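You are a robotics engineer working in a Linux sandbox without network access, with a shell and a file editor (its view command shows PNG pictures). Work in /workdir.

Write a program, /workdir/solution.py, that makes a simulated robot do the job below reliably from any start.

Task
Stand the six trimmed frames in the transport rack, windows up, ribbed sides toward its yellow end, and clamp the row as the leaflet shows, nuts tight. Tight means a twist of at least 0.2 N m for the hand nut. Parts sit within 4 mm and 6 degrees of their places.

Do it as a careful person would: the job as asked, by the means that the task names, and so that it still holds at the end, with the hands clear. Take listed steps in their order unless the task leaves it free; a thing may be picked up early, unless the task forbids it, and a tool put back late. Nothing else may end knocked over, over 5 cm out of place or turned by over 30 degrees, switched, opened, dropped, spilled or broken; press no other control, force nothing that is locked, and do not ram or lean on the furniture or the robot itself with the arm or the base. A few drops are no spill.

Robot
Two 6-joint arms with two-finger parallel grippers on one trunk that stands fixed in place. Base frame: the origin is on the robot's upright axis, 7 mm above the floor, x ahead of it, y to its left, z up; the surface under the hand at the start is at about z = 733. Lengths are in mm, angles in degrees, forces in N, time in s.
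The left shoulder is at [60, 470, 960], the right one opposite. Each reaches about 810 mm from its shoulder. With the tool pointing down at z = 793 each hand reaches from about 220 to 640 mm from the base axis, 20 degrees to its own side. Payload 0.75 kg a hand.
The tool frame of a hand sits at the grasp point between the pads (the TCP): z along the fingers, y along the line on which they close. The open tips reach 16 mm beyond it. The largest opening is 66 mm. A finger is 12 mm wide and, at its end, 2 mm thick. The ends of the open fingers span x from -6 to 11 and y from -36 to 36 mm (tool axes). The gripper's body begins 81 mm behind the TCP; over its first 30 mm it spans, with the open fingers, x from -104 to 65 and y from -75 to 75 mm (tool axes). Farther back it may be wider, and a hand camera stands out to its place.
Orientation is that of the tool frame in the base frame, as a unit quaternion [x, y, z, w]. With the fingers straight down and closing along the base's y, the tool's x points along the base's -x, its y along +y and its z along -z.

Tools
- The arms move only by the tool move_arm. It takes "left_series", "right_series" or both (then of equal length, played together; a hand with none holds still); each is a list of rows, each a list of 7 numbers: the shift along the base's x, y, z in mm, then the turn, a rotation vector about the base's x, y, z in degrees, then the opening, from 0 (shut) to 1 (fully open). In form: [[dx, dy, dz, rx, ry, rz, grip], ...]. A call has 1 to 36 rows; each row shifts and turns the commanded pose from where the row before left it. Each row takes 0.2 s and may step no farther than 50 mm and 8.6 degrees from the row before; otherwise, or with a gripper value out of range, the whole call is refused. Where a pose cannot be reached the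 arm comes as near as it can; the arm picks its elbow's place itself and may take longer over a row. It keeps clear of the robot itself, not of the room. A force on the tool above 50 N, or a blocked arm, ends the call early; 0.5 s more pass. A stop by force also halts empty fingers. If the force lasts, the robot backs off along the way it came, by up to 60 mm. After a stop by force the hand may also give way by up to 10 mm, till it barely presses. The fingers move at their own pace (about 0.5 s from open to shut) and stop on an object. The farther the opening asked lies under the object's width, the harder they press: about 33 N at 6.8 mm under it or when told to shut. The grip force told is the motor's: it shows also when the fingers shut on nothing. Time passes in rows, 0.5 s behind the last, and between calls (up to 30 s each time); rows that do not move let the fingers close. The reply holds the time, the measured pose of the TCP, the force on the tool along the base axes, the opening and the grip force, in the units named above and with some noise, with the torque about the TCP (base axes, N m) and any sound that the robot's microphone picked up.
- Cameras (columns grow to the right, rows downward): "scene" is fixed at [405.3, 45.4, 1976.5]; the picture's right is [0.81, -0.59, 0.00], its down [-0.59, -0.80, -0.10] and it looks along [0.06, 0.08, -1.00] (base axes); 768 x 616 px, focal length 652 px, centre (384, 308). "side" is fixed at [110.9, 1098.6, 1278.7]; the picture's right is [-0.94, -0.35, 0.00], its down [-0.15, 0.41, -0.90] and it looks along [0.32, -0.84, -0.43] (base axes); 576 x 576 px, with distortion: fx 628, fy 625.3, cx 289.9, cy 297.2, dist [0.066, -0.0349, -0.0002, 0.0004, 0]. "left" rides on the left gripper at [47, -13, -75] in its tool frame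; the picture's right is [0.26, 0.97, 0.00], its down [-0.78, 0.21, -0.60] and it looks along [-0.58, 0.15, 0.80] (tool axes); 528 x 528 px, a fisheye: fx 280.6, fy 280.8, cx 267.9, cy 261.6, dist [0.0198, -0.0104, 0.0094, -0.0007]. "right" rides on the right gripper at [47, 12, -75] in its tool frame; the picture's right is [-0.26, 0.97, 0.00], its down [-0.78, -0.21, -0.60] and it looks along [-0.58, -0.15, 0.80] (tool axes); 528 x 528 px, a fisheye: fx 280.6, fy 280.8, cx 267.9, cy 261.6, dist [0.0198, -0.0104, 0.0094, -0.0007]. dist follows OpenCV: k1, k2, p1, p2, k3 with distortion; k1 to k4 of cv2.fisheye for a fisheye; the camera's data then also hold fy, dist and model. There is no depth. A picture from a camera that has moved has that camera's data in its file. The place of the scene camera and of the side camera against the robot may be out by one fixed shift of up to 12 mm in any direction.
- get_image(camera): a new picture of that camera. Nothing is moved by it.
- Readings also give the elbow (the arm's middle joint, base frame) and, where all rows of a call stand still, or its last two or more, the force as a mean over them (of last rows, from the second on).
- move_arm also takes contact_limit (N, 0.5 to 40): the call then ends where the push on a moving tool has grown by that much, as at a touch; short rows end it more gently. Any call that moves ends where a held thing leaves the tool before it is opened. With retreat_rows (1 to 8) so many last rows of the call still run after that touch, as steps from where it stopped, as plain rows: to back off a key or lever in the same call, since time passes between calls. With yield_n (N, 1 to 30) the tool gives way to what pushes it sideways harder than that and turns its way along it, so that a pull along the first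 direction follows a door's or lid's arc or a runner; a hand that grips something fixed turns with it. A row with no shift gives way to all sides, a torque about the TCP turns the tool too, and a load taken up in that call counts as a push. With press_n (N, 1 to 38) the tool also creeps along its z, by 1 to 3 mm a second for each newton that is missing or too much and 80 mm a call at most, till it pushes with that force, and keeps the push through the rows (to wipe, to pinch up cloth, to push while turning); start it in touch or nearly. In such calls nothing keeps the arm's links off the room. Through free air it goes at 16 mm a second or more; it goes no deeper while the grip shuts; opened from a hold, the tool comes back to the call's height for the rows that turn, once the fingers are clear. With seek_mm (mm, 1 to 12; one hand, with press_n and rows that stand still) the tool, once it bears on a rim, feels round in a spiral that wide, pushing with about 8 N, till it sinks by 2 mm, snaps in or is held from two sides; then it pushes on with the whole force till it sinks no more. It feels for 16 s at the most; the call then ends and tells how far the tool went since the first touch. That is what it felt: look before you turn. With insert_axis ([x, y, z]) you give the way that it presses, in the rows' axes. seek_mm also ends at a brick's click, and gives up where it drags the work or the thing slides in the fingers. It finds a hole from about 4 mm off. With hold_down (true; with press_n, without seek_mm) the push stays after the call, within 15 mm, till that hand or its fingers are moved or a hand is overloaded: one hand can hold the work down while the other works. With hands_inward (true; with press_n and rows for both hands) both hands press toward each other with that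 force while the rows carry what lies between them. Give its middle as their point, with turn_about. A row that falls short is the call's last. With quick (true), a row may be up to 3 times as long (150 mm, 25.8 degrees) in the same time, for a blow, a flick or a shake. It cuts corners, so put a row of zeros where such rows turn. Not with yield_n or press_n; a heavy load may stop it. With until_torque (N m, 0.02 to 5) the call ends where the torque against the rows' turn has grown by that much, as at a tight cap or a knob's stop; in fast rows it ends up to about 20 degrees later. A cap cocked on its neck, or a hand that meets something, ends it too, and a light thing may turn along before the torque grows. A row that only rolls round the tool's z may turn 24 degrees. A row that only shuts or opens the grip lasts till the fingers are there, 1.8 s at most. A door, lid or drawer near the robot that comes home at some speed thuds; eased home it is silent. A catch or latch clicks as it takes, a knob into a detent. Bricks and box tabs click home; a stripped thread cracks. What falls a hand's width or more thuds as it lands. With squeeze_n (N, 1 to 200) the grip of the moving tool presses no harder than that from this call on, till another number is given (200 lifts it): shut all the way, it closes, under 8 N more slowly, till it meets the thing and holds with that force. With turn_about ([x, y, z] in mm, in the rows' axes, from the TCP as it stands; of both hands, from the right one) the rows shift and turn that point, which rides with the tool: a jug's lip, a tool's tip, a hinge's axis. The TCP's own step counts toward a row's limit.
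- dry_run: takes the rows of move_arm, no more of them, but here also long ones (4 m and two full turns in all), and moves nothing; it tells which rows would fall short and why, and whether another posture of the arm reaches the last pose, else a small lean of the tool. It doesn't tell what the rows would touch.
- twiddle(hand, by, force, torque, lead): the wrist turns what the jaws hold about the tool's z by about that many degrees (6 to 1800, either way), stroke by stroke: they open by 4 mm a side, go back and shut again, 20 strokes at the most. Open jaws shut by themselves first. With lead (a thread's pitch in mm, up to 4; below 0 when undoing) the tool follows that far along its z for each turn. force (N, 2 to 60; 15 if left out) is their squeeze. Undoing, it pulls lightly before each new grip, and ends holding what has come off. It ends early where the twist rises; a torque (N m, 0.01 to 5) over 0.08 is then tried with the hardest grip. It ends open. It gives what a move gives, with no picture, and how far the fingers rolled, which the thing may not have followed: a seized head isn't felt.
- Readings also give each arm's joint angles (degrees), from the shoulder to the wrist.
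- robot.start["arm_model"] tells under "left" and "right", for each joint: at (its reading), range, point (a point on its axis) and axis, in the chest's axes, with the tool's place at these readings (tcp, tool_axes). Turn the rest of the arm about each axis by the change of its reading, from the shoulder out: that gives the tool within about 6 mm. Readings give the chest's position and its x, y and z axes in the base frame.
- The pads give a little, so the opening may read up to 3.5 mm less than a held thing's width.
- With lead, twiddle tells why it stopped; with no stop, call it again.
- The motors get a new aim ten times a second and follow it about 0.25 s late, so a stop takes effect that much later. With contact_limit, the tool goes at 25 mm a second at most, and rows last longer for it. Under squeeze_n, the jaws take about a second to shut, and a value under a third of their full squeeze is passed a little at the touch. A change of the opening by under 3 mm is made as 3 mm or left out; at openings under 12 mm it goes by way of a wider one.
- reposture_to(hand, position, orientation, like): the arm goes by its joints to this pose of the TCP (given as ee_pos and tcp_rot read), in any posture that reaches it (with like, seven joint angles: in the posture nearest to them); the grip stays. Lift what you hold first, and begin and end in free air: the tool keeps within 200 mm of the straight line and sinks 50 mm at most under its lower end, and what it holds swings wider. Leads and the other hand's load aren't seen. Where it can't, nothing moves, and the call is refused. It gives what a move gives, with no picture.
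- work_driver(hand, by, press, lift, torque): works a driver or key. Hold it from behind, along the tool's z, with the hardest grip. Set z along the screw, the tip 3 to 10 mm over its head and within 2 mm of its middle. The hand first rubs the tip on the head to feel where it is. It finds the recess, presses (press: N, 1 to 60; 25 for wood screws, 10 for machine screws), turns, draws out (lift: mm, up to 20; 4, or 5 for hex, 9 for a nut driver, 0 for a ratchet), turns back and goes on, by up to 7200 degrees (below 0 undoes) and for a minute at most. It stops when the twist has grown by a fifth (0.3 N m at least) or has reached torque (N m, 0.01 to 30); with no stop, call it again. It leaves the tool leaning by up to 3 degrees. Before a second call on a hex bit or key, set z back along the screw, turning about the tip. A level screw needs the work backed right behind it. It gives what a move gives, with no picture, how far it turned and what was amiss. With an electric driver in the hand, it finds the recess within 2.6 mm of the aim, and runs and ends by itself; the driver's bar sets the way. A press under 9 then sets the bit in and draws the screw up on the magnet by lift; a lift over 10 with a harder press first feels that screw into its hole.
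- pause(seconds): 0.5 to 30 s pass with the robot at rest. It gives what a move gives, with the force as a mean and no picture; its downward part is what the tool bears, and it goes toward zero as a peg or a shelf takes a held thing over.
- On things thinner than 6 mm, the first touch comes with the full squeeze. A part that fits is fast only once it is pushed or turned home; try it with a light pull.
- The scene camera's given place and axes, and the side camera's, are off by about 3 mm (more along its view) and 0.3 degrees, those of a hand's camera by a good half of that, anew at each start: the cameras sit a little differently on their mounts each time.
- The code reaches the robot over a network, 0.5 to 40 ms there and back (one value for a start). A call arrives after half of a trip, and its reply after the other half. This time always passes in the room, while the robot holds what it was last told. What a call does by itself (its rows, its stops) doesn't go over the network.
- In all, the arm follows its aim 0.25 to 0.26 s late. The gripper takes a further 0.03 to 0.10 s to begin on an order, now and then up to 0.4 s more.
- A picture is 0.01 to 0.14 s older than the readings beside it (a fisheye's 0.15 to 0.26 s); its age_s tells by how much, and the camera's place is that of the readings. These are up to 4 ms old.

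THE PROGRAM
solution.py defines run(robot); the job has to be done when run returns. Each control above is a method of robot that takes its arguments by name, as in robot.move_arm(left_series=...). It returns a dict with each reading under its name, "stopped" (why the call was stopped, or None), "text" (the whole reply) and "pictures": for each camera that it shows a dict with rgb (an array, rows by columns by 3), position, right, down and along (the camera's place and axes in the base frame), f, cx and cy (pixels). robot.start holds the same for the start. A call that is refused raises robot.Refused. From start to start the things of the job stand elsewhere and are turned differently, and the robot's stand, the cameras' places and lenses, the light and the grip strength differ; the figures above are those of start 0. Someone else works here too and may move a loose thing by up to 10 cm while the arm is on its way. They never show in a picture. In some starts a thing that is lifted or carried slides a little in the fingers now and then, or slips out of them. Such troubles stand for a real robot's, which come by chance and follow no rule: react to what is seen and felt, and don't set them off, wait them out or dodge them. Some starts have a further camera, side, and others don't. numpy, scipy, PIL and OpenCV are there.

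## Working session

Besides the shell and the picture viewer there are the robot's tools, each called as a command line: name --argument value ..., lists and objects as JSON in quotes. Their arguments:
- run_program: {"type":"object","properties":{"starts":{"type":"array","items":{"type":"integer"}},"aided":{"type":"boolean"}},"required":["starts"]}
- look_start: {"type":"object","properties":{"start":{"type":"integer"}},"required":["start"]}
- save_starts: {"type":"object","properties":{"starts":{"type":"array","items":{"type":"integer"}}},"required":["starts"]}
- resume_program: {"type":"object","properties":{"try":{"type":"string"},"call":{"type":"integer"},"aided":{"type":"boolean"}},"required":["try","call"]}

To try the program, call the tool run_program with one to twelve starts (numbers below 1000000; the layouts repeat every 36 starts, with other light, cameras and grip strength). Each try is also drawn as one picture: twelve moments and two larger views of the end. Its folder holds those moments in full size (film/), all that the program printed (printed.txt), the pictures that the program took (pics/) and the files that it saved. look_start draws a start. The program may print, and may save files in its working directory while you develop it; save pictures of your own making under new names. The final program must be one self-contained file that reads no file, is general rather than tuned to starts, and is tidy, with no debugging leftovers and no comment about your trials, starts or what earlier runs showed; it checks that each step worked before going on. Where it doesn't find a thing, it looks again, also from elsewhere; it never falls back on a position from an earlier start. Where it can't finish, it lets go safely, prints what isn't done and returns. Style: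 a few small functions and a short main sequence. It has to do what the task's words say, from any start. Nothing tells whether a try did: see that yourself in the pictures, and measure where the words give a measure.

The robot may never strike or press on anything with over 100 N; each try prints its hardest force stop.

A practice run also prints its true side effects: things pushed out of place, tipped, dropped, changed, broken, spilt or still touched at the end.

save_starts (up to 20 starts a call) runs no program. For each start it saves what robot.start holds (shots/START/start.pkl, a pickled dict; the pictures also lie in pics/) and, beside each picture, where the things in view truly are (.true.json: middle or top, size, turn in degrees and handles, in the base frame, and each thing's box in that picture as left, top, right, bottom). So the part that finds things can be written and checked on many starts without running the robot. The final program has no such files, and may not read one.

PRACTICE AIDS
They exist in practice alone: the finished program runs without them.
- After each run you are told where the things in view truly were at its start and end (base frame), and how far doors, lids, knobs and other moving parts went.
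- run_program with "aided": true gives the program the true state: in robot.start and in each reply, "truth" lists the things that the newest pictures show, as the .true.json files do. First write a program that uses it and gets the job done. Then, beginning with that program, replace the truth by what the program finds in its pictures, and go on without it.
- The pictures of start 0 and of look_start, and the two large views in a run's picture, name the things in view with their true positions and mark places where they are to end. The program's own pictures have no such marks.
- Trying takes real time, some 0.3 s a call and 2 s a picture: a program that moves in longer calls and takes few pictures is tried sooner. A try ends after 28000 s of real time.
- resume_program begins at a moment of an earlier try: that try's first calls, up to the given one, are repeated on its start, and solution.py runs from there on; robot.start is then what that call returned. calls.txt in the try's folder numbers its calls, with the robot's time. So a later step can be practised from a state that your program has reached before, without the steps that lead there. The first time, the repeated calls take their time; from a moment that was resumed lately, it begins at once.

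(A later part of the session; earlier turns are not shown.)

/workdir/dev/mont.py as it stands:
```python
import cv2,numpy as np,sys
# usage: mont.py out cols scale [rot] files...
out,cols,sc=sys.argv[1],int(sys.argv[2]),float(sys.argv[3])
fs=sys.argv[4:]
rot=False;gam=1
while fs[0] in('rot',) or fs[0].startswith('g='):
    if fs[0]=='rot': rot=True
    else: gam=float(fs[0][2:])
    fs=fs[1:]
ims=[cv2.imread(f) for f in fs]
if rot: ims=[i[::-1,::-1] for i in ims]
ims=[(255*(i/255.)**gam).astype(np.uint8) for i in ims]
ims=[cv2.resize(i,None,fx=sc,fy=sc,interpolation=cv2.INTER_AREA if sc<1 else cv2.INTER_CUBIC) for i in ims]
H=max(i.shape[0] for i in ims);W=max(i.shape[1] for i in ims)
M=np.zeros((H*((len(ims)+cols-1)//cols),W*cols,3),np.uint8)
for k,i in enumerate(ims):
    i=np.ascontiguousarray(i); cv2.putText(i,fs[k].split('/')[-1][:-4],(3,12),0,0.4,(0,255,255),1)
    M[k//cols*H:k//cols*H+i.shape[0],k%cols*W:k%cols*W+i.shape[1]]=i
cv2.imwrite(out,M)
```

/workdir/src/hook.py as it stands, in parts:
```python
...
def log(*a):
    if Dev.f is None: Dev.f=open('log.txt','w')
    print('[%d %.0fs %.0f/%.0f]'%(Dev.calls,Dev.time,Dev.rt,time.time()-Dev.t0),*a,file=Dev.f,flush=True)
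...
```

run_program --starts '[9,0,5,2]' --aided true

```text
start 9: the program ran to its end; ended at 3257 s after 1788 calls; force stops 0; side effects: none; picture: runs/025_start9/film.png
truly, at the start (base frame, mm): transport rack middle [487.0, 42.0, 840.0], turned -81.0 degrees; trimmed frame middle [422.0, 261.0, 820.0], turned 12.0 degrees; trimmed frame middle [493.0, 387.0, 820.0], turned -169.0 degrees; trimmed frame middle [406.0, 431.0, 820.0], turned 11.0 degrees; trimmed frame middle [468.0, 539.0, 820.0], turned -148.0 degrees; trimmed frame middle [401.0, -287.0, 763.0], turned -76.0 degrees; trimmed frame middle [683.0, -267.0, 763.0], turned 179.0 degrees; foam pad middle [304.0, 118.0, 790.0], turned 14.0 degrees; spacer tube middle [230.0, 462.0, 833.0], turned -92.0 degrees; foam pad middle [362.0, -74.0, 790.0], turned 6.0 degrees; spacer tube middle [228.0, 402.0, 833.0], turned -92.0 degrees; hold-down bar middle [271.0, 16.0, 753.0], turned -80.0 degrees; hand nut middle [222.0, 283.0, 753.0], turned 9.0 degrees; hand nut middle [330.0, 343.0, 753.0], turned -173.0 degrees; peg board middle [229.0, 432.0, 765.0], turned -92.0 degrees
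truly, at the end (base frame, mm): transport rack middle [491.0, 45.0, 840.0], turned -82.0 degrees; trimmed frame middle [470.0, 147.0, 833.0], turned 8.0 degrees; trimmed frame middle [476.0, 106.0, 833.0], turned 8.0 degrees; trimmed frame middle [481.0, 64.0, 833.0], turned 8.0 degrees; trimmed frame middle [488.0, 23.0, 833.0], turned 8.0 degrees; trimmed frame middle [499.0, -60.0, 833.0], turned 8.0 degrees; trimmed frame middle [493.0, -19.0, 833.0], turned 8.0 degrees; foam pad middle [471.0, 182.0, 803.0], turned 98.0 degrees; spacer tube middle [513.0, -121.0, 836.0], turned 151.0 degrees; foam pad middle [510.0, -92.0, 803.0], turned -82.0 degrees; spacer tube middle [469.0, 212.0, 836.0], turned -105.0 degrees; hold-down bar middle [491.0, 45.0, 916.0], turned -83.0 degrees; hand nut middle [513.0, -121.0, 940.0], turned 153.0 degrees; hand nut middle [468.0, 212.0, 932.0], turned -116.0 degrees; red knob middle [212.0, 880.0, 755.0], turned -79.0 degrees; white cog middle [318.0, 907.0, 755.0], turned 101.0 degrees
Trouble: a frame does not sit in its place
Trouble: a frame is not where it should be
Trouble: a frame does not sit in its place
Trouble: a nut does not sit in its place
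Trouble: stopped in row 11 (left hand): the held thing left the tool; the commanded pose is now the measured one
Trouble: stopped in row 17 (left hand): the held thing left the tool; the commanded pose is now the measured one
Trouble: stopped in row 19 (left hand): the held thing left the tool; the commanded pose is now the measured one
Trouble: stopped in row 18 (left hand): the held thing left the tool; the commanded pose is now the measured one
Trouble: stopped in row 19 (left hand): the held thing left the tool; the commanded pose is now the measured one
Trouble: stopped in row 26 (left hand): the held thing left the tool; the commanded pose is now the measured one
Not done: the nuts are not tight.

start 0: the program ran to its end; ended at 3305 s after 1860 calls; force stops 0; side effects: none; picture: runs/025_start0/film.png
truly, at the start (base frame, mm): transport rack middle [503.0, 78.0, 828.0], turned -92.0 degrees; trimmed frame middle [507.0, 354.0, 808.0], turned -6.0 degrees; trimmed frame middle [461.0, 425.0, 808.0], turned 177.0 degrees; trimmed frame middle [478.0, 510.0, 808.0], turned -3.0 degrees; trimmed frame middle [521.0, 621.0, 808.0], turned 157.0 degrees; trimmed frame middle [366.0, -274.0, 751.0], turned 96.0 degrees; trimmed frame middle [642.0, -257.0, 751.0], turned -22.0 degrees; foam pad middle [362.0, 228.0, 778.0], turned -1.0 degrees; spacer tube middle [319.0, 591.0, 821.0], turned -88.0 degrees; foam pad middle [367.0, 23.0, 778.0], turned 1.0 degrees; spacer tube middle [321.0, 531.0, 821.0], turned -88.0 degrees; hold-down bar middle [306.0, 116.0, 741.0], turned -85.0 degrees; hand nut middle [283.0, 351.0, 741.0], turned -136.0 degrees; hand nut middle [312.0, 415.0, 741.0], turned 14.0 degrees; peg board middle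 [320.0, 561.0, 753.0], turned -88.0 degrees; leaflet middle [782.0, 247.0, 866.0], turned -93.0 degrees
truly, at the end (base frame, mm): transport rack middle [512.0, 88.0, 828.0], turned -95.0 degrees; trimmed frame middle [514.0, 193.0, 821.0], turned -5.0 degrees; trimmed frame middle [510.0, 152.0, 821.0], turned -5.0 degrees; trimmed frame middle [507.0, 110.0, 821.0], turned -5.0 degrees; trimmed frame middle [503.0, 68.0, 821.0], turned -5.0 degrees; trimmed frame middle [496.0, -17.0, 821.0], turned -5.0 degrees; trimmed frame middle [499.0, 27.0, 821.0], turned -5.0 degrees; foam pad middle [523.0, 226.0, 791.0], turned 85.0 degrees; spacer tube middle [498.0, -79.0, 824.0], turned -136.0 degrees; foam pad middle [501.0, -50.0, 791.0], turned 85.0 degrees; spacer tube middle [526.0, 255.0, 824.0], turned -146.0 degrees; hold-down bar middle [512.0, 88.0, 904.0], turned -95.0 degrees; hand nut middle [526.0, 256.0, 920.0], turned -96.0 degrees; hand nut middle [497.0, -79.0, 928.0], turned -142.0 degrees; peg board middle [320.0, 560.0, 753.0], turned -88.0 degrees; spacer block middle [499.0, -713.0, 759.0], turned -89.0 degrees
Trouble: the fingers missed a frame
Trouble: a frame is not where it should be
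Trouble: the right arm does not reach that far
Trouble: a frame does not sit in its place
Trouble: stopped in row 15 (left hand): the held thing left the tool; the commanded pose is now the measured one
Trouble: stopped in row 13 (left hand): the held thing left the tool; the commanded pose is now the measured one
Trouble: stopped in row 12 (left hand): the held thing left the tool; the commanded pose is now the measured one
Trouble: stopped in row 14 (left hand): the held thing left the tool; the commanded pose is now the measured one
Trouble: stopped in row 13 (left hand): the held thing left the tool; the commanded pose is now the measured one
Trouble: stopped in row 16 (left hand): the held thing left the tool; the commanded pose is now the measured one
Not done: the nuts are not tight.

start 5: the program ran to its end; ended at 5798 s after 3273 calls; force stops 0; side effects: none; picture: runs/025_start5/film.png
truly, at the start (base frame, mm): transport rack middle [512.0, -42.0, 840.0], turned -90.0 degrees; trimmed frame middle [566.0, 200.0, 820.0], turned 8.0 degrees; trimmed frame middle [541.0, 278.0, 820.0], turned 177.0 degrees; trimmed frame middle [528.0, 356.0, 820.0], turned -2.0 degrees; trimmed frame middle [533.0, 421.0, 820.0], turned 176.0 degrees; trimmed frame middle [321.0, -434.0, 763.0], turned -96.0 degrees; trimmed frame middle [596.0, -381.0, 763.0], turned -140.0 degrees; foam pad middle [370.0, 109.0, 790.0], turned -2.0 degrees; spacer tube middle [359.0, 315.0, 833.0], turned -97.0 degrees; foam pad middle [352.0, -93.0, 790.0], turned -10.0 degrees; spacer tube middle [351.0, 255.0, 833.0], turned -97.0 degrees; hold-down bar middle [290.0, -24.0, 753.0], turned -95.0 degrees; hand nut middle [346.0, 449.0, 753.0], turned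 49.0 degrees; hand nut middle [445.0, 521.0, 753.0], turned -84.0 degrees; peg board middle [355.0, 285.0, 765.0], turned -97.0 degrees
truly, at the end (base frame, mm): transport rack middle [547.0, 15.0, 840.0], turned -74.0 degrees; trimmed frame middle [509.0, 131.0, 835.0], turned 16.0 degrees; trimmed frame middle [520.0, 93.0, 835.0], turned 16.0 degrees; trimmed frame middle [540.0, 12.0, 834.0], turned 16.0 degrees; trimmed frame middle [528.0, 54.0, 835.0], turned 16.0 degrees; trimmed frame middle [562.0, -67.0, 834.0], turned 16.0 degrees; trimmed frame middle [551.0, -28.0, 834.0], turned 16.0 degrees; foam pad middle [508.0, 155.0, 804.0], turned -74.0 degrees; spacer tube middle [402.0, 503.0, 823.0], turned -150.0 degrees; foam pad middle [586.0, -120.0, 803.0], turned -74.0 degrees; spacer tube middle [361.0, 546.0, 823.0], turned -78.0 degrees; hold-down bar middle [290.0, -24.0, 753.0], turned -95.0 degrees; hand nut middle [346.0, 449.0, 753.0], turned 49.0 degrees; hand nut middle [445.0, 521.0, 753.0], turned -84.0 degrees; spacer block middle [420.0, -868.0, 771.0], turned -94.0 degrees; red knob middle [465.0, 831.0, 755.0], turned -94.0 degrees
Trouble: a frame does not sit in its place
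Trouble: a frame does not go in
Trouble: a frame does not go in
Trouble: a frame does not sit in its place
Trouble: a tube does not sit in its place
Trouble: a tube does not go in
Trouble: a tube does not go in
Trouble: the left arm does not reach that far
Trouble: the left arm does not reach that far
Trouble: the left arm does not reach that far
Not done: a tube is not in place, a tube is not in place, a bar is not in place, a nut is not in place, a nut is not in place, the nuts are not tight.

start 2: the program ran to its end; ended at 1422 s after 915 calls; force stops 0; side effects: none; picture: runs/025_start2/film.png
truly, at the start (base frame, mm): transport rack middle [578.0, -31.0, 843.0], turned -91.0 degrees; trimmed frame middle [556.0, 228.0, 823.0], turned -9.0 degrees; trimmed frame middle [574.0, 309.0, 823.0], turned 178.0 degrees; trimmed frame middle [557.0, 376.0, 823.0], turned -5.0 degrees; trimmed frame middle [655.0, 468.0, 823.0], turned -176.0 degrees; trimmed frame middle [426.0, -354.0, 766.0], turned -84.0 degrees; trimmed frame middle [654.0, -419.0, 766.0], turned -168.0 degrees; foam pad middle [414.0, 172.0, 793.0], turned -5.0 degrees; spacer tube middle [368.0, 407.0, 837.0], turned -89.0 degrees; foam pad middle [426.0, -113.0, 793.0], turned -4.0 degrees; spacer tube middle [369.0, 347.0, 837.0], turned -89.0 degrees; hold-down bar middle [338.0, -8.0, 756.0], turned -97.0 degrees; hand nut middle [348.0, 264.0, 756.0], turned -101.0 degrees; hand nut middle [452.0, 455.0, 756.0], turned -87.0 degrees; peg board middle [368.0, 377.0, 768.0], turned -89.0 degrees
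truly, at the end (base frame, mm): transport rack middle [578.0, -30.0, 843.0], turned -91.0 degrees; trimmed frame middle [574.0, 95.0, 838.0], turned -1.0 degrees; trimmed frame middle [574.0, 309.0, 823.0], turned 178.0 degrees; trimmed frame middle [557.0, 376.0, 823.0], turned -5.0 degrees; trimmed frame middle [655.0, 468.0, 823.0], turned -176.0 degrees; trimmed frame middle [426.0, -354.0, 766.0], turned -84.0 degrees; trimmed frame middle [654.0, -419.0, 766.0], turned -168.0 degrees; foam pad middle [414.0, 172.0, 793.0], turned -5.0 degrees; spacer tube middle [368.0, 407.0, 837.0], turned -89.0 degrees; foam pad middle [426.0, -113.0, 793.0], turned -4.0 degrees; spacer tube middle [369.0, 347.0, 837.0], turned -89.0 degrees; hold-down bar middle [338.0, -8.0, 756.0], turned -97.0 degrees; hand nut middle [348.0, 264.0, 756.0], turned -101.0 degrees; hand nut middle [452.0, 455.0, 756.0], turned -87.0 degrees
Trouble: a frame does not go in
Trouble: stopped in row 6 (left hand): the held thing left the tool; the commanded pose is now the measured one
Trouble: a frame is not to be seen
Trouble: a frame is not to be seen
Trouble: a frame is not to be seen
Trouble: a frame is not to be seen
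Trouble: a frame is not to be seen
Trouble: a frame is not to be seen
Trouble: a frame is not to be seen
Trouble: a frame is not to be seen
Not done: a frame is not in place, a frame is not in place, a frame is not in place, a frame is not in place, a frame is not in place, a frame is not in place, a pad is not in place, a pad is not in place, a tube is not in place, a tube is not in place, a bar is not in place, a nut is not in place, a nut is not in place, the nuts are not tight.
```

```bash
cd /workdir; cat > dev/sh.sh <<'E'
#!/bin/bash
# short log: dev/sh.sh run [from [to]]
awk -v a=${2:-0} -v b=${3:-999999} '{n=substr($1,2)+0} n>=a&&n<=b' /workdir/runs/$1/log.txt | grep -v "^\S* \S* \S*    v[0-9]" | grep -v "WITHDRAW.*None\|CHECKPOINT survey\|FILLED" | sed -E 's/^\[([0-9]+) [^]]*\]/\1/; s/ +/ /g; s/\[ /[/g; s/\. /'" "'/g; s/\.\]/]/g; s/-0( |\])/0\1/g' | awk '/ poke /{printf "%s ",$3; p=1; next} / stroke /{printf "%s%s ",$6,($4=="True"?"!":""); p=1; next} {if(p)printf "\n"; p=0; print}' | cut -c1-${W:-190}
E
cat > dev/lg.sh <<'E'
#!/bin/bash
awk -v a=${2:-0} -v b=${3:-999999} '{n=substr($1,2)+0} n>=a&&n<=b' /workdir/runs/$1/log.txt | sed -E 's/^\[([0-9]+) [^]]*\]/\1/; s/ +/ /g; s/\[ /[/g; s/\. /'" "'/g; s/\.\]/]/g; s/-0( |\])/0\1/g; s/^[0-9]+ v/v/' | cut -c1-${W:-190}
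E
chmod +x dev/*.sh; dev/sh.sh 025_start9 0 1400; tail -1 runs/025*/log.txt
```

```text
55 FOUND ra4/0 le21/0 pa2/0 pa3/0 ba3/0 tu2/0 tu2/0 bo1/0 nu3/0 nu2/0 fr2/0 fr4/0 fr2/0 fr3/0 fr3/0 fr3/0
55 CHECKPOINT ('frame', -105.0)
58 TAKE frame [432 264 820] left at[0 67 -10] z[0.3 0.1 -0.9] y[-0.2 1 0 ] c0.4 [35 11 112 -21 46 60]
69 taken open 16.3 off [1.2 -0.1 -0.4] [0 0.3 -0.1]
69 INSERT left [44 27 83 -18 59 61]
0.0 
98 sits True [-104.1 0.6 85.8] true [-104.2 1.2 88 ] 90 90.0
98 CHECKPOINT ('frame', -63.0)
102 TAKE frame [484 393 820] left at[0 67 -10] z[-0.2 0 -1 ] y[-0.2 1 0 ] c0.4 [10 27 84 4 78 20]
113 taken open 16.3 off [-0.5 0 1.6] [1.1 -0.5 0.3]
113 INSERT left [43 39 61 -9 75 -126]
-0.1 
142 sits True [-63.5 0.3 87.7] true [-62.8 0.7 88 ] 90 90.0
142 CHECKPOINT ('frame', -21.0)
147 TAKE frame [415 434 820] left at[0 67 -10] z[0.3 0.1 -0.9] y[-0.2 1 0 ] c0.5 [8 -3 129 -11 35 27]
160 taken open 16.3 off [0.8 0.1 -0.6] [-0.1 0 -0.4]
160 INSERT left [49 42 57 -18 71 63]
-1.4 
187 sits True [-21.5 -0.9 87.7] true [-21.3 0.3 88 ] 90 90.0
187 CHECKPOINT ('frame', 21.0)
192 TAKE frame [465 536 820] left at[0 67 -10] z[-0.4 -0.3 -0.9] y[-0.5 0.9 0 ] c0.6 [-13 37 72 9 100 18]
206 taken open 16.5 off [2.6 -0.8 -4.7] [0.7 -3.2 1.2]
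206 INSERT left [53 50 43 -25 76 -115]
3.5 
237 sits False [21.8 -0.1 95.4] true [21.1 0.6 94 ] 90 91.0
237 TROUBLE a frame does not sit in its place @ assemble fill
293 FOUND ra3/0 fr3/0 fr2/0 fr2/0 le21/0 pa2/0 pa3/0 ba2/0 tu1/0 tu1/0 bo1/0 nu3/0 nu2/0 fr1/0 fr3/0 fr3/3
293 CHECKPOINT ('frame', 21.0)
297 TAKE frame [494 14 838] left at[0 67 -10] z[0.6 0 -0.8] y[-0.1 1 0 ] c0.9 [55 45 56 -35 62 72]
309 taken open 16.5 off [-0.2 -0.9 -1.3] [0 0.2 -0.6]
309 INSERT left [57 46 57 -40 65 80]
-0.4 
341 sits True [21 0.8 88.3] true [21.4 1.6 88 ] 90 90.0
341 CHECKPOINT ('frame', 63.0)
344 TAKE frame [405 -294 763] right at[-35 68 -7] z[0.1 -0.3 -0.9] y[1 0.2 0 ] c2.5 [38 43 85 -21 62 125]
358 taken open 14.5 off [-0.5 0.5 1.7] [0.8 0.7 -0.4]
358 INSERT right [34 44 96 126 63 -59]
10.9 11.0 10.7 12.0 10.9 
414 TROUBLE a frame is not where it should be @ assemble fill insert check
415 WITHDRAW right frame
425 EXCHANGE ('table', 2.5, [460.0, -493.0, 820.0], 'right at[-36 67 -9] z[0 1 0] y[0 0 1] c0.0', 'right at[0 67 -10] z[0 0 -1] y[-0.3 0.9 0 ] c0.0')
489 FOUND ra3/0 fr3/0 fr2/0 fr2/0 fr2/1 le21/0 pa2/0 pa3/0 ba2/0 tu2/0 tu1/0 bo1/0 nu3/0 nu2/0 fr2/0 fr3/0
489 CHECKPOINT ('frame', 63.0)
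493 EXCHANGE ('air', 5.8, [302.0, 58.0, 968.0], 'right at[25 68 -7] z[0.3 0.8 -0.6] y[-0.3 -0.5 -0.8] c2.5', 'left at[-35 67 -10] z[0.3 -0.8 -0.5] y[0.6 0.6 -0.6] c2.0')
493 TAKE frame [680 -267 763] right at[25 68 -7] z[0.3 0 -0.9] y[0 1 0] c2.5 [15 53 65 -8 43 21]
504 taken open 14.3 off [-1.5 0.3 0.1] [0.3 0.1 0.1]
504 EXCHANGE ('air', 3.2, [312.0, -26.0, 1031.0], 'right at[24 68 -7] z[0.4 0.8 -0.5] y[-0.3 -0.4 -0.9] c0.0', 'left at[-35 67 -10] z[0.2 -0.8 -0.6] y[0.7 0.6 -0.5] c2.0')
506 TAKE frame [312 -28 1031] left at[-35 67 -10] z[0.2 -0.8 -0.6] y[0.7 0.6 -0.5] c2.0 [54 -2 104 33 30 -6]
518 taken open 16.2 off [1.4 -0.3 0.1] [-0.4 -0.5 -0.4]
518 INSERT left [62 54 42 -40 74 80]
1.1 
548 sits False [57.5 4.8 88.8] true [64 1.9 88 ] 90 90.0
548 TROUBLE a frame does not sit in its place @ assemble fill
603 FOUND ra3/0 fr3/0 fr2/0 fr2/0 fr3/1 le21/0 pa2/0 pa2/0 ba2/0 tu2/0 tu1/0 bo1/0 nu3/0 nu2/0 fr2/0 fr3/1
603 CHECKPOINT ('frame', 63.0)
606 TAKE frame [503 -29 833] right at[0 67 -10] z[0.5 0.1 -0.9] y[-0.2 1 0 ] c0.8 [53 46 54 -25 61 51]
618 taken open 16.3 off [2.5 -0.5 1.5] [0.9 -0.6 -0.6]
618 INSERT right [53 47 52 -25 61 52]
12.0 -0.0 
662 sits True [62.6 1.5 88.4] true [62.9 1.1 88 ] 90 90.0
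662 CHECKPOINT ('frame', 105.0)
667 TAKE frame [460 -492 820] right at[0 67 -10] z[0.3 0.1 -0.9] y[-0.3 0.9 0 ] c0.3 [-6 5 120 14 38 -35]
681 taken open 16.3 off [1.3 -0.4 0.6] [-1.2 -0.2 0.6]
681 INSERT right [47 44 53 -12 66 41]
1.6 
715 sits True [105.5 -0.7 87.6] true [104.3 0.6 88 ] 90 90.0
715 CHECKPOINT ('pad', -138.3)
720 TAKE pad [306 119 790] left at[0 80 37] z[0.2 -0.7 -0.6] y[1 0.2 0 ] c1.0 [32 11 148 118 37 -156]
738 taken open 9.5 off [1.5 0.2 0.9] [0 1.3 0 ]
738 INSERT left [60 21 122 -81 43 140]
-1.0 
771 sits True [-139.6 0.1 57.8] true [-138.8 -0.3 58 ] 0 180.0
771 CHECKPOINT ('pad', 138.3)
776 TAKE pad [366 -74 790] right at[0 -80 37] z[-0.1 0.9 -0.5] y[1 0.1 0 ] c0.5 [22 31 118 86 56 37]
789 taken open 9.5 off [1.2 -0.1 -0.1] [-0.5 -0.3 -0.8]
789 INSERT right [57 29 116 -111 40 -30]
-1.5 
821 sits True [139 0.7 58.2] true [138.1 2.4 58 ] 0 0.0
821 CHECKPOINT ('tube', -168.0)
825 TAKE tube [231 402 833] left at[0 0 68] z[0.2 0 -1 ] y[0.3 1 0 ] c0.3 [23 -34 151 -1 53 7]
838 taken open 17.7 off [-0.9 -0.5 2.1] [-0.2 0.4 -0.2]
838 INSERT left [33 22 89 0 59 -3]
178.2 1.4 
883 sits True [-169.6 -0.1 91.2] true [-168 0.3 91 ] 0 -22.0
883 CHECKPOINT ('tube', 168.0)
886 EXCHANGE ('air', 2.0, [343.0, -70.0, 987.0], 'left at[0 0 68] z[0.3 -0.6 -0.7] y[-0.1 -0.8 0.6] c0.2', 'right at[0 0 -68] z[0 1 0.2] y[0.9 -0.1 0.5] c0.9')
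886 TAKE tube [232 462 833] left at[0 0 68] z[0 0 -1] y[0 1 0] c0.2 [3 -29 147 0 62 4]
897 taken open 18.9 off [-0.1 -0.2 0.8] [-0.2 -0.4 -0.1]
897 EXCHANGE ('air', 1.9, [312.0, 52.0, 1114.0], 'left at[0 0 67] z[0.1 -0.7 -0.7] y[-1 0 -0.1] c0.0', 'right at[0 0 -68] z[-0.2 1 0.1] y[1 0.2 -0.1] c0.9')
898 TAKE tube [311 51 1113] right at[0 0 -68] z[-0.2 1 0.1] y[1 0.2 -0.1] c0.9 [42 21 106 115 70 54]
910 taken open 17.9 off [-3.2 0.1 -3.4] [-0.1 -0.3 0.4]
910 INSERT right [36 24 95 5 21 -7]
162.6 173.1 162.8 163.0 -3.2 
999 sits True [167.9 0 86.6] true [168.3 1.7 91 ] 180 233.0
999 CHECKPOINT ('bar', 0.0)
1003 TAKE bar [274 16 753] left at[0 0 3] z[0.1 -0.3 -0.9] y[1 0.2 0 ] c1.6 [62 36 100 14 26 -30]
1016 taken open 29.8 off [-0.7 -0.1 1.2] [0.4 0.8 -0.2]
1016 INSERT left [41 45 47 13 73 -43]
18.6 21.9 6.7 21.5 1.5 
1090 sits True [-0.3 0 171.6] true [0.2 1 171 ] 0 0.0
1090 CHECKPOINT ('nut', -168.0)
1095 TAKE nut [333 344 753] left at[0 0 2] z[0 0 -1] y[0.5 0.9 0 ] c1.1 [25 19 132 0 30 -5]
1106 taken open 28.4 off [1.7 -1 -1.8] [1.5 4.5 -0.1]
1106 INSERT left [31 25 75 5 79 85]
-0.9 -0.9 -0.2 0.0 -0.1 -1.7 2.3 1.1 3.0 -0.3 
1204 sits True [-169.1 -0.1 194.7] true [-168.2 -0.7 195 ] 0 -32.0
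1204 CHECKPOINT ('nut', 168.0)
1207 EXCHANGE ('table', 4.8, [323.0, -34.0, 753.0], 'left at[0 0 2] z[0.1 -0.1 -1 ] y[0.8 0.6 0 ] c1.4', 'right at[0 0 3] z[0.4 0.1 -0.9] y[-0.2 1 0 ] c0.8')
1207 TAKE nut [224 283 753] left at[0 0 2] z[-0.1 0 -1 ] y[0.1 -1 0 ] c1.4 [45 15 141 8 28 -135]
1219 taken open 28.7 off [0.9 0 -1.7] [2.4 5.3 -0.2]
1219 EXCHANGE ('table', 3.3, [264.0, 87.0, 753.0], 'left at[-1 -2 4] z[0 0 -1] y[0.1 -1 0 ] c0.0', 'right at[0 0 3] z[-0.1 0.4 -0.9] y[-1 -0.1 0 ] c0.8')
1226 TAKE nut [264 87 753] right at[0 0 3] z[-0.1 0.4 -0.9] y[-1 -0.1 0 ] c0.8 [65 49 74 22 37 -48]
1239 taken open 28.7 off [2.8 0.5 -7.9] [-0.3 3.7 -0.2]
1239 INSERT right [34 30 70 8 61 -23]
0.7 0.7 0.7 -0.2 -3.2 
1281 REPLY {'heard': 'thud'}
1290 TROUBLE a nut does not sit in its place @ assemble fill
1345 FOUND ra2/0 fr2/0 fr2/0 fr2/0 fr2/1 pa2/0 pa2/0 ba2/0 tu2/0 tu5/0 nu2/0 fr3/0 fr3/2 le21/0 bo1/0 nu1/0
1345 CHECKPOINT ('nut', 168.0)
1348 TAKE nut [398 -156 753] right at[0 0 2] z[0.1 0.1 -1 ] y[-0.6 0.8 0 ] c1.5 [44 34 102 -3 34 11]
1360 taken open 28.1 off [4.5 0.5 -4.5] [0.9 -10.4 -0.2]
1360 INSERT right [35 30 68 6 62 -21]
3.4 0.4 
1392 sits True [167.2 -0.2 195.5] true [168 -0.3 195 ] 180 235.0
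1392 CHECKPOINT tightentail: option used in invalid context -- 1
```

```bash
cd /workdir && for s in 9 0 5 2; do tail -n1 runs/025_start$s/log.txt; done; W=130 dev/sh.sh 025_start0 0 1480 | grep -v "CHECKP\|EXCH\|FOUND"; W=130 dev/sh.sh 025_start2 0 500| grep -v "CHECKP\|EXCH"
```

```text
[1788 3257s 2476/3143] END cpu 577
[1860 3305s 2516/3167] END cpu 569
[3273 5798s 4637/5429] END cpu 705
[915 1422s 998/1547] END cpu 460
59 TAKE frame [520 347 807] left at[0 67 -10] z[0.3 0 -0.9] y[0.1 1 0 ] c0.4 [15 18 104 -4 39 11]
71 taken open 16.3 off [1.7 0.8 0.6] [0.2 0.1 -0.8]
71 INSERT left [36 28 85 -14 51 42]
1.7 
104 sits True [-105.2 1.1 87.8] true [-104.8 0.3 88 ] 90 90.0
108 TAKE frame [478 437 807] left at[0 67 -10] z[-0.2 0 -1 ] y[0.1 1 0 ] c0.3 [6 26 89 0 75 2]
124 TROUBLE the fingers missed a frame @ assemble fill fetch take
184 TAKE frame [458 421 807] left at[0 67 -10] z[-0.2 0 -1 ] y[0.1 1 0 ] c0.3 [8 23 94 1 73 4]
195 taken open 16.3 off [1.1 0.9 -2.2] [0.8 -2 0.2]
195 INSERT left [38 40 61 -6 73 -143]
1.4 
227 sits True [-63.5 2.4 88.3] true [-62.8 0.8 88 ] 90 90.0
231 TAKE frame [493 505 807] left at[0 67 -10] z[0.3 0 -0.9] y[0.1 1 0 ] c0.3 [-8 12 113 6 36 -15]
246 taken open 16.3 off [0.3 0 0.4] [-0.2 -0.2 -0.1]
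246 INSERT left [44 38 66 -15 61 48]
0.8 
279 sits True [-21.5 1.7 88.8] true [-20.8 1.3 88 ] 90 90.0
284 TAKE frame [525 618 807] left at[0 67 -10] z[-0.3 0.1 -0.9] y[0.4 0.9 0 ] c0.6 [-12 42 61 -11 93 -34]
297 taken open 16.3 off [1.7 0.2 1.8] [0.6 -1.9 0.5]
297 INSERT left [47 48 49 -14 71 -132]
2.0 
331 sits True [22.8 2.2 87.8] true [22.2 0.8 88 ] 90 90.0
336 TAKE frame [646 -269 750] right at[0 -74 16] z[0.2 -0.1 -1 ] y[0.4 0.9 0 ] c2.5 [17 49 69 -12 50 47]
348 taken open 1.7 off [-1.4 0.8 -5.2] [1.3 -0.2 -1.1]
350 TAKE frame [304 38 1015] left at[0 67 -10] z[0.2 -0.7 -0.7] y[0.1 0.7 -0.7] c1.1 [48 -6 108 27 37 33]
362 taken open 16.3 off [1.1 0.2 -0.8] [-0.5 -0.2 0.5]
362 INSERT left [53 49 50 -26 64 59]
13.3 13.0 12.9 12.4 12.9 13.2 12.7 
455 TROUBLE a frame is not where it should be @ assemble fill insert check
458 WITHDRAW left frame
535 TAKE frame [441 475 807] left at[0 67 -10] z[0.5 0.1 -0.9] y[-0.2 1 0 ] c0.3 [1 0 134 -17 18 25]
548 taken open 16.2 off [2.7 0 0.9] [0 0 -0.4]
548 INSERT left [53 49 51 -26 63 59]
13.3 13.2 1.3 
603 sits True [63.3 -0.3 87.4] true [64.3 0.2 88 ] 90 90.0
606 TAKE frame [361 -274 750] right at[-35 68 -7] z[0 0.2 -1 ] y[-1 -0.1 0 ] c2.1 [26 19 139 27 21 -93]
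617 taken open 14.3 off [0.6 -0.1 -0.5] [0.9 0.5 -0.5]
617 INSERT right [34 45 98 129 64 -63]
14.1 12.6 15.0 the 
663 WITHDRAW right frame
742 TAKE frame [285 -206 750] right at[0 -74 16] z[0 0 -1] y[-0.9 0.5 0 ] c2.3 [38 24 117 0 39 -21]
753 taken open 1.8 off [-1.5 0.6 -3.4] [1 0.1 -0.7]
754 TAKE frame [390 -70 1049] left at[0 67 -10] z[0.4 -0.8 -0.4] y[0.5 0.6 -0.7] c1.4 [52 12 91 35 16 9]
767 taken open 16.3 off [0.2 -1.3 -3.3] [-0.7 -0.3 0.7]
767 INSERT left [58 55 42 -37 64 66]
8.1 11.2 11.1 11.1 11.3 11.6 11.6 9.7 10.6 9.4 2.6 
915 sits False [100.1 -3.1 89.2] true [105.3 -4.3 95 ] 90 91.0
915 TROUBLE a frame does not sit in its place @ assemble fill
973 TAKE frame [496 -38 825] right at[0 67 -10] z[0.6 0 -0.8] y[0 1 0] c0.9 [55 46 57 -35 61 69]
985 taken open 16.3 off [1.9 -3.2 1.8] [-1.7 -1.6 1.3]
985 INSERT right [56 44 64 -43 54 80]
13.3 2.8 
1029 sits True [105.3 1.1 87.8] true [106.2 1.7 88 ] 90 90.0
1034 TAKE pad [366 223 777] left at[0 -80 37] z[0 -0.9 -0.5] y[-1 0 0] c0.7 [-3 29 128 73 64 26]
1045 taken open 10.4 off [0.8 -0.5 1 ] [0 -0.5 -0.3]
1045 INSERT left [49 24 133 -125 44 -12]
-0.1 
1076 sits True [-140.9 -1.2 58.4] true [-139 -1.9 58 ] 0 180.0
1081 TAKE pad [368 18 777] right at[0 -80 37] z[0 0.8 -0.6] y[1 0 0] c0.5 [39 32 109 87 37 54]
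1093 taken open 10.4 off [0.6 0.2 -2 ] [-3 -0.2 -4.1]
1094 TAKE pad [365 -53 967] left at[0 80 37] z[0.1 -0.8 -0.6] y[1 0.2 -0.1] c2.4 [47 9 103 57 32 -69]
1105 taken open 10.6 off [2.3 -1.5 0.5] [-0.6 1.5 -0.1]
1105 INSERT left [72 67 40 -63 69 88]
-1.3 
1140 sits True [138.5 0.8 57.4] true [139 1.9 58 ] 0 181.0
1145 TAKE tube [330 528 820] left at[0 0 68] z[0.3 0.1 -0.9] y[-0.3 0.9 0 ] c0.3 [-10 -18 145 -6 34 13]
1157 taken open 18.0 off [1 -0.6 2.3] [-0.1 -0.2 0.2]
1157 INSERT left [26 22 94 3 44 -8]
1.9 
1192 sits True [-170.2 -0.2 91 ] true [-168.1 -0.9 91 ] 0 -51.0
1196 TAKE tube [328 588 820] left at[0 0 68] z[-0.1 0.5 -0.9] y[1 0.2 0 ] c0.4 [-3 1 129 -34 62 -59]
1209 taken open 18.4 off [-0.9 0.1 2.4] [0 -1.2 0.3]
1212 TAKE tube [309 -10 933] right at[0 0 -68] z[-0.2 1 0.1] y[0.9 0.2 -0.3] c0.9 [35 42 116 112 87 40]
1224 taken open 18.8 off [2.2 -0.9 0.9] [-0.1 -0.4 0.1]
1224 INSERT right [40 25 96 6 18 -7]
168.7 1.7 
1270 sits True [167.8 0.7 91.6] true [168 1.9 91 ] 180 -41.0
1275 TAKE bar [307 112 740] left at[0 0 3] z[0 -0.3 -0.9] y[1 0.1 0 ] c1.6 [50 31 115 33 21 -66]
1288 taken open 29.8 off [0 0.1 0.7] [0.6 0.2 -0.3]
1288 INSERT left [36 47 48 17 76 -59]
21.8 1.8 
1332 sits True [-0.3 0.5 172 ] true [0 1 171] 0 0.0
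1337 TAKE nut [288 348 740] left at[0 0 2] z[0 0 -1] y[0.4 0.9 0 ] c1.1 [28 17 141 0 22 5]
1348 taken open 28.6 off [1.4 -0.2 -1.4] [1.4 3.6 -0.2]
1348 INSERT left [26 32 67 4 80 83]
2.0 1.7 1.8 -1.6 
1398 sits True [-168.6 0.1 194.9] true [-168.1 -0.9 195 ] 0 10.0
1401 TAKE nut [318 412 740] left at[0 0 2] z[0 0.8 -0.6] y[-1 0 0] c2.9 [40 39 121 -40 65 163]
1420 taken open 28.2 off [-4.8 6.6 1 ] [-1.3 -7.4 0.4]
1420 INSERT left [58 49 54 -47 32 57]
4.7 2.3 
1455 sits True [168.3 1.1 195.4] true [168.1 0.9 195 ] 0 -47.0
193.7 192.9 
55 FOUND ra1/0 le22/0 pa1/0 pa1/0 tu2/0 tu2/0 bo2/0 nu3/0 nu1/0 ba1/0 fr2/0 fr3/0 fr3/0 fr1/0 fr2/0 fr3/0
58 TAKE frame [564 226 822] left at[0 67 -10] z[0.6 -0.1 -0.8] y[0.2 1 0 ] c0.7 [30 24 98 -34 23 48]
70 taken open 16.2 off [-0.4 -0.9 -1.4] [-0.8 0.2 0 ]
70 INSERT left [45 45 57 -35 52 59]
6.7 4.2 9.6 9.6 8.9 10.8 11.9 6.0 10.7 11.1 9.7 9.4 6.8 10.3 10.9 12.1 10.7 9.3 10.0 9.5 10.7 
334 TROUBLE a frame does not go in @ assemble fill insert
336 WITHDRAW left frame
411 FOUND ra1/0 le22/0 pa1/0 pa0/0 ba1/0 tu2/0 tu2/0 bo2/0 nu3/0 nu1/0 fr2/0 fr2/0 fr1/0 fr2/0 fr1/0 fr3/0
415 TAKE frame [540 218 822] left at[0 67 -10] z[0.6 0.1 -0.8] y[-0.1 1 0 ] c0.5 [37 24 98 -48 36 78]
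429 taken open 16.0 off [-7.4 0.6 -16.3] [1 -1.5 -0.1]
429 INSERT left [45 42 61 -36 49 60]
6.0 11.0 
467 REPLY {'stopped': 'stopped in row 6 (left hand): the held thing left the tool; the commanded pose is now the measured one'}
stopped 
472 WITHDRAW left frame
```

```bash
cd /workdir && dev/lg.sh 025_start2 56 175; echo; dev/lg.sh 025_start0 362 456; echo; dev/lg.sh 025_start9 358 414
```

```text
v0058_2 l ra5 le6 fr8 *fr8 fr7 fr8 d201 moved 0.4 0.2 err [1.4 -0.8 -0.9 0 0 -0.6]
58 TAKE frame [564 226 822] left at[0 67 -10] z[0.6 -0.1 -0.8] y[0.2 1 0 ] c0.7 [30 24 98 -34 23 48]
v0064_3 l ra7 le5 fr6 *fr8 fr7 fr9 d184 moved 0.5 0.2 err [1 -1 -1.3 0 0 -0.4]
v0070_4 l ra7 le8 fr8 *fr9 fr5 fr9 d139 moved 2.5 0.8 err [2.6 -0.3 -3.1 -0.3 -0.3 -0.7]
70 taken open 16.2 off [-0.4 -0.9 -1.4] [-0.8 0.2 0 ]
70 INSERT left [45 45 57 -35 52 59]
v0077_5 r ra8 le5 pa9 pa9 ba9 fr9 fr9 *fr5 d242 moved 2.2 1.1 err [-0.3 -2.8 3.2 -1.1 0.7 -0.6]
v0077_6 r ra8 le5 pa9 pa7 ba9 fr9 fr9 *fr7 d238 moved 5.9 4.2 err [-4.5 -2.6 4.1 -1.2 4 0.2]
v0083_7 r ra9 le9 pa3 pa9 fr9 *fr7 fr9 d172 moved 7.1 3.3 err [1.1 -0.5 -0.1 -0.1 0.9 0.5]
v0085_8 l ra7 le9 fr9 *fr5 fr9 d142 moved 2.1 0.5 err [1.1 -2.6 -0.5 -0.3 0.6 0.3]
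v0085_9 l ra8 le9 fr9 *fr6 fr9 d146 moved 4.7 1.5 err [2.3 -2.3 -4.3 -1.6 1 0.5]
v0085_0 l ra8 le9 fr9 *fr7 fr9 d152 moved 10.4 2.7 err [8.6 -1.1 -7.5 -2.1 -0.5 -0.5]
95 poke 6.7 [0.8 4.7]
v0098_1 l ra8 le9 fr9 *fr6 fr8 d152 moved 1.4 0.8 err [10.3 -0.1 -7.9 -1.7 0.4 -1.8]
v0098_2 l ra8 le9 fr9 *fr6 fr8 d156 moved 4.2 4.4 err [11 -2.6 -11.4 -6.1 2.4 -0.5]
v0098_3 l ra8 le9 fr9 *fr6 fr8 d157 moved 5.4 3.9 err [11.9 -1.7 -12.6 -5.9 2 -1 ]
108 poke 4.2 [1 3.6]
v0111_4 l ra9 le9 fr9 *fr6 fr9 d152 moved 0.9 1.0 err [10.3 -0.8 -8.5 -2.7 0.8 -1.8]
v0111_5 l ra7 le9 fr9 *fr7 fr9 d155 moved 8.2 2.6 err [18.6 -1.3 -5.2 -0.7 2.4 -0.8]
119 poke 9.6 [-0.1 2.7]
v0122_6 l ra8 le8 fr9 *fr7 fr9 d156 moved 0.1 0.2 err [19.2 -1 -4.8 -1.2 0.6 -0.7]
126 poke 9.6 [1.4 1.9]
v0129_7 l ra8 le8 fr9 *fr7 fr9 d155 moved 1.1 0.8 err [19.6 -1.3 -4.2 -0.4 0.8 -1.1]
138 poke 8.9 [0.3 3.8]
v0141_8 l ra9 le8 fr9 *fr6 fr9 d154 moved 0.7 0.6 err [20.2 -0.6 -4.8 0.3 0.4 -0.9]
v0141_9 l ra9 le8 fr9 *fr7 fr9 d154 moved 1.6 1.7 err [19.8 0.1 -3.9 1.5 -0.3 -1.5]
150 poke 10.8 [1.2 3.1]
v0153_0 l ra9 le8 fr9 *fr7 fr9 d154 moved 0.2 0.2 err [19.5 0.9 -3.5 1.2 0.1 -1.7]
162 poke 11.9 [1.4 2.6]
v0167_1 r ra9 le3 pa5 tu3 fr7 *fr3 d179 moved 0.3 0.0 err [19 0.5 -4.3 1.9 0.1 -1.7]
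v0167_2 r ra9 le5 pa9 fr8 *fr6 d178 moved 18.8 2.7 err [0.5 -0.6 -1.7 0.1 1.5 -0.2]
v0167_3 r ra9 le5 pa9 fr8 *fr6 d178 moved 19.1 2.7 err [0.2 -0.6 -1.6 0 1.6 -0.5]
v0172_4 r ra6 le8 pa9 pa7 ba9 fr9 fr9 *fr9 d231 moved 0.3 0.3 err [0.9 -0.9 -1.5 0.4 1.5 -0.2]
v0174_5 l ra8 le7 fr9 *fr6 fr9 d140 moved 1.0 0.4 err [1.2 -1.3 -2.3 0.5 1.1 -0.3]
v0174_6 l ra9 le7 fr9 *fr7 fr9 d144 moved 4.6 1.4 err [3.9 -0.6 -5.1 0.1 0.5 -1 ]

v0362_1 l ra6 fr9 le0 pa9 pa9 ba9 fr7 *fr8 fr3 fr7 fr6 d142 moved 2.0 0.8 err [1.3 -4.3 -0.3 2.4 8.5 -1.2]
362 taken open 16.3 off [1.1 0.2 -0.8] [-0.5 -0.2 0.5]
362 INSERT left [53 49 50 -26 64 59]
v0369_2 r ra5 fr6 le5 pa7 ba9 *fr4 fr9 fr9 fr9 d214 moved 4.3 0.5 err [0.1 -7.8 2 -1.2 -0.4 -0.8]
v0369_3 r ra6 fr6 le5 pa7 ba9 *fr8 fr9 fr9 d218 moved 7.9 4.3 err [0.5 -4.9 -1.1 2.6 -2.3 -0.7]
v0374_4 r ra7 fr9 le1 pa8 pa9 ba9 fr6 *fr7 fr4 fr6 fr3 d201 moved 1.5 1.5 err [1.5 -6 -1.4 1.1 -2.5 -0.8]
v0376_5 l ra8 le0 *fr6 fr9 d150 moved 1.4 1.3 err [1.2 -4.8 -1.8 2.4 -2.5 -0.7]
v0376_6 l ra8 le0 *fr7 fr9 d148 moved 4.2 2.4 err [0.1 -10 -0.5 -1.2 -2 -0.3]
385 poke 13.3 [1.9 3.8]
v0388_7 l ra7 le0 *fr6 fr8 d148 moved 0.4 0.4 err [1.9 -10.5 -0.9 -2.1 0.2 -0.5]
v0388_8 l ra7 le0 *fr7 fr8 d146 moved 2.6 1.1 err [-0.5 -10.5 -0.6 -2.1 0.9 -0.5]
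394 poke 13.0 [2.4 2.5]
v0397_9 l ra7 le0 *fr7 fr9 d146 moved 0.7 0.3 err [0.3 -11.4 -0.7 -2.7 0.4 -0.6]
404 poke 12.9 [0.6 2.7]
v0407_0 l ra8 le0 *fr7 fr3 d145 moved 1.7 1.0 err [-1 -11.2 -0.2 -3.1 0.1 -0.4]
410 poke 12.4 [1.8 0.1]
v0413_1 l ra7 le0 *fr7 fr1 d146 moved 0.4 0.2 err [-0.9 -11 -1.1 -3.1 0 -1.3]
417 poke 12.9 [-0.1 3.4]
v0420_2 l ra8 le0 *fr7 fr1 d145 moved 1.7 0.8 err [-1.2 -11.6 -1.4 -2.7 0.3 -0.2]
429 poke 13.2 [0.1 6 ]
v0432_3 l ra8 fr9 le0 *fr6 fr1 d144 moved 1.4 0.9 err [-1.3 -11.4 -0.8 -2.9 0.3 -0.4]
v0432_4 l ra8 fr9 le0 *fr7 fr1 d144 moved 2.1 1.5 err [-0.7 -11.3 0.3 -2.9 1.2 -0.5]
v0432_5 l ra8 fr9 le0 *fr4 fr1 d161 moved 17.1 5.8 err [12.9 -8.9 -10.7 -6.1 4.1 -0.1]
441 poke 12.7 [3.1 1.5]
v0447_6 r ra7 fr9 le6 pa6 *fr6 fr9 fr9 d230 moved 3.8 0.4 err [1.9 -12.3 -0.5 -3 0.1 -0.6]
v0447_7 r ra7 fr9 le5 pa6 *fr6 fr9 fr9 d219 moved 12.4 3.6 err [5.3 -22.7 -0.9 -6.3 -0.5 -2.1]
v0447_8 r ra7 fr9 le5 pa6 pa6 *fr8 fr9 fr9 d220 moved 13.4 5.2 err [6.2 -22.9 -4 2 0 -0.3]
v0453_9 r ra6 fr9 le4 pa9 pa9 ba9 fr9 *fr1 fr4 fr8 fr2 d269 moved 0.0 0.0 err [6 -22.5 -3.8 2.2 0.1 -0.3]
v0453_0 r ra6 fr9 le3 pa9 pa9 ba9 fr9 *fr4 fr4 fr8 fr4 d275 moved 13.7 10.2 err [16.7 -14.7 -2.2 6.8 -8.3 3.2]
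v0453_1 r ra6 fr9 le3 pa9 pa9 ba9 fr9 *fr5 fr4 fr8 fr3 d288 moved 29.9 26.8 err [33.8 -10.3 -2.3 6 -26.4 -1.2]
v0455_2 l ra7 fr9 le1 *fr3 fr0 d166 moved 0.0 0.0 err [33.8 -10.3 -2.3 6 -26.4 -1.2]
v0455_3 l ra8 fr9 le0 *fr0 fr1 d166 moved 0.0 0.0 err [33.8 -10.3 -2.3 6 -26.4 -1.2]
v0455_4 l ra8 fr9 le0 *fr2 fr0 d166 moved 0.0 0.0 err [33.8 -10.3 -2.3 6 -26.4 -1.2]
455 TROUBLE a frame is not where it should be @ assemble fill insert check
455 WITHDRAW right None

v0358_9 r *fr7 fr9 d141 moved 1.2 1.1 err [1.6 2 -0.7 -0.3 0.2 0.1]
358 taken open 14.5 off [-0.5 0.5 1.7] [0.8 0.7 -0.4]
358 INSERT right [34 44 96 126 63 -59]
v0367_0 l ra7 fr8 fr7 fr9 le3 pa9 pa9 ba9 *fr2 fr9 fr5 d257 moved 0.0 0.0 err [2.8 0.9 -0.8 0.7 0.4 -1.1]
v0367_1 l ra7 fr9 fr7 fr9 le3 pa9 pa9 ba9 *fr2 fr9 fr4 d257 moved 0.0 0.0 err [2.8 0.9 -0.8 0.7 0.4 -1.1]
v0367_2 l ra7 fr8 fr7 fr9 le4 pa9 pa9 ba9 *fr5 fr9 fr5 d266 moved 26.6 16.2 err [22 -0.7 16 1.3 -15.8 -0.3]
v0371_3 l ra6 fr7 fr6 fr7 le9 pa8 pa7 ba9 *fr0 fr9 fr1 d230 moved 0.1 0.0 err [22.1 -0.7 16 1.3 -15.8 -0.3]
v0371_4 l ra7 fr7 fr6 fr7 le9 pa8 pa7 ba9 *fr7 fr9 fr1 d238 moved 18.9 14.3 err [8 -9.6 7.8 -9.5 -6.5 0.7]
v0373_5 r ra6 fr6 fr8 fr5 le0 nu7 *fr2 fr2 d135 moved 0.0 0.0 err [8 -9.5 7.8 -9.5 -6.5 0.7]
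v0373_6 r ra6 fr6 fr6 fr5 le0 nu7 *fr2 fr2 d135 moved 0.1 0.0 err [8 -9.6 7.8 -9.5 -6.5 0.7]
v0373_7 r ra6 fr6 fr8 fr5 le0 nu7 *fr5 fr4 d154 moved 29.8 17.6 err [6.6 20.2 -1.5 1.5 -0.6 -11.7]
377 poke 10.9 [-0.1 2.1]
v0380_8 r ra3 fr2 fr1 pa8 tu3 tu4 *fr4 fr4 d152 moved 3.1 0.7 err [0.1 18.9 -1.8 0.9 -0.3 -11.6]
v0380_9 r ra4 fr2 fr1 pa8 tu3 tu5 *fr4 fr4 d152 moved 2.9 0.8 err [0.3 18.9 -2 1.3 -0.4 -11.4]
v0380_0 r ra3 fr3 fr0 pa8 tu3 tu4 *fr3 fr2 d158 moved 8.2 11.6 err [-0.7 28.3 -3.7 10.2 0.8 -17.8]
384 poke 11.0 [-0.9 1.6]
v0387_1 r ra4 fr1 pa8 tu5 tu7 *fr4 fr2 d151 moved 1.3 0.7 err [-1.9 19 -2.8 0.8 1.2 -11.5]
v0387_2 r ra4 fr7 fr1 pa7 tu5 tu8 *fr4 fr2 d152 moved 0.2 0.4 err [-0.5 19.3 -2.5 0.8 0.5 -11.5]
v0387_3 r ra6 fr2 fr5 pa7 tu4 tu5 bo0 *fr3 fr1 d151 moved 0.0 0.0 err [-0.7 19.2 -2.5 1.1 0.7 -11.4]
396 poke 10.7 [-1.3 0.3]
v0399_4 r ra4 fr1 fr0 pa9 tu4 tu8 *fr4 fr2 d151 moved 0.8 0.5 err [-1.5 19.1 -2.2 1 0.2 -11.7]
v0399_5 r ra4 fr1 fr1 pa9 tu3 tu8 *fr3 fr2 d149 moved 4.0 1.6 err [-0.2 16 -2 0.4 -0.2 -12.9]
v0399_6 r ra4 fr3 fr0 pa9 tu4 tu8 *fr3 fr2 d151 moved 0.0 0.0 err [-2.2 19.2 -2.4 1.1 0.7 -11.8]
404 poke 12.0 [-1.7 0.9]
v0407_7 r ra4 fr4 fr1 pa9 tu4 tu6 *fr5 fr3 d151 moved 0.5 0.5 err [-0.6 20.2 -2.5 1 -0.1 -11.5]
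v0407_8 r ra4 fr4 fr0 pa9 tu4 tu6 *fr5 fr3 d151 moved 0.7 0.5 err [-0.3 20.1 -2.5 1.3 -0.3 -11.4]
v0407_9 r ra4 fr3 fr2 pa9 tu4 tu5 *fr4 fr3 d153 moved 1.8 1.6 err [0.4 21 -4 1.5 -1.2 -11.9]
411 poke 10.9 [-0.8 2.5]
v0414_0 r ra4 fr7 fr0 pa7 tu3 tu6 *fr3 fr2 d151 moved 0.0 0.0 err [-0.7 19.4 -2.5 0.8 0.6 -11.9]
v0414_1 r ra4 fr2 fr1 pa7 tu3 tu4 *fr3 fr2 d151 moved 0.0 0.0 err [-0.7 19.4 -2.5 0.8 0.6 -11.9]
v0414_2 r ra4 fr2 fr2 pa7 tu3 tu4 *fr1 fr1 d151 moved 0.0 0.0 err [-0.7 19.4 -2.5 0.8 0.6 -11.9]
414 TROUBLE a frame is not where it should be @ assemble fill insert check
414 WITHDRAW left None
```

```bash
cd /workdir/runs && python3 ../dev/mont.py /tmp/m.png 2 0.8 025_start2/v0085_8.jpg 025_start9/v0367_0.jpg 025_start2/v0077_5.jpg 025_start0/v0369_2.jpg
```

```text
(no output)
```

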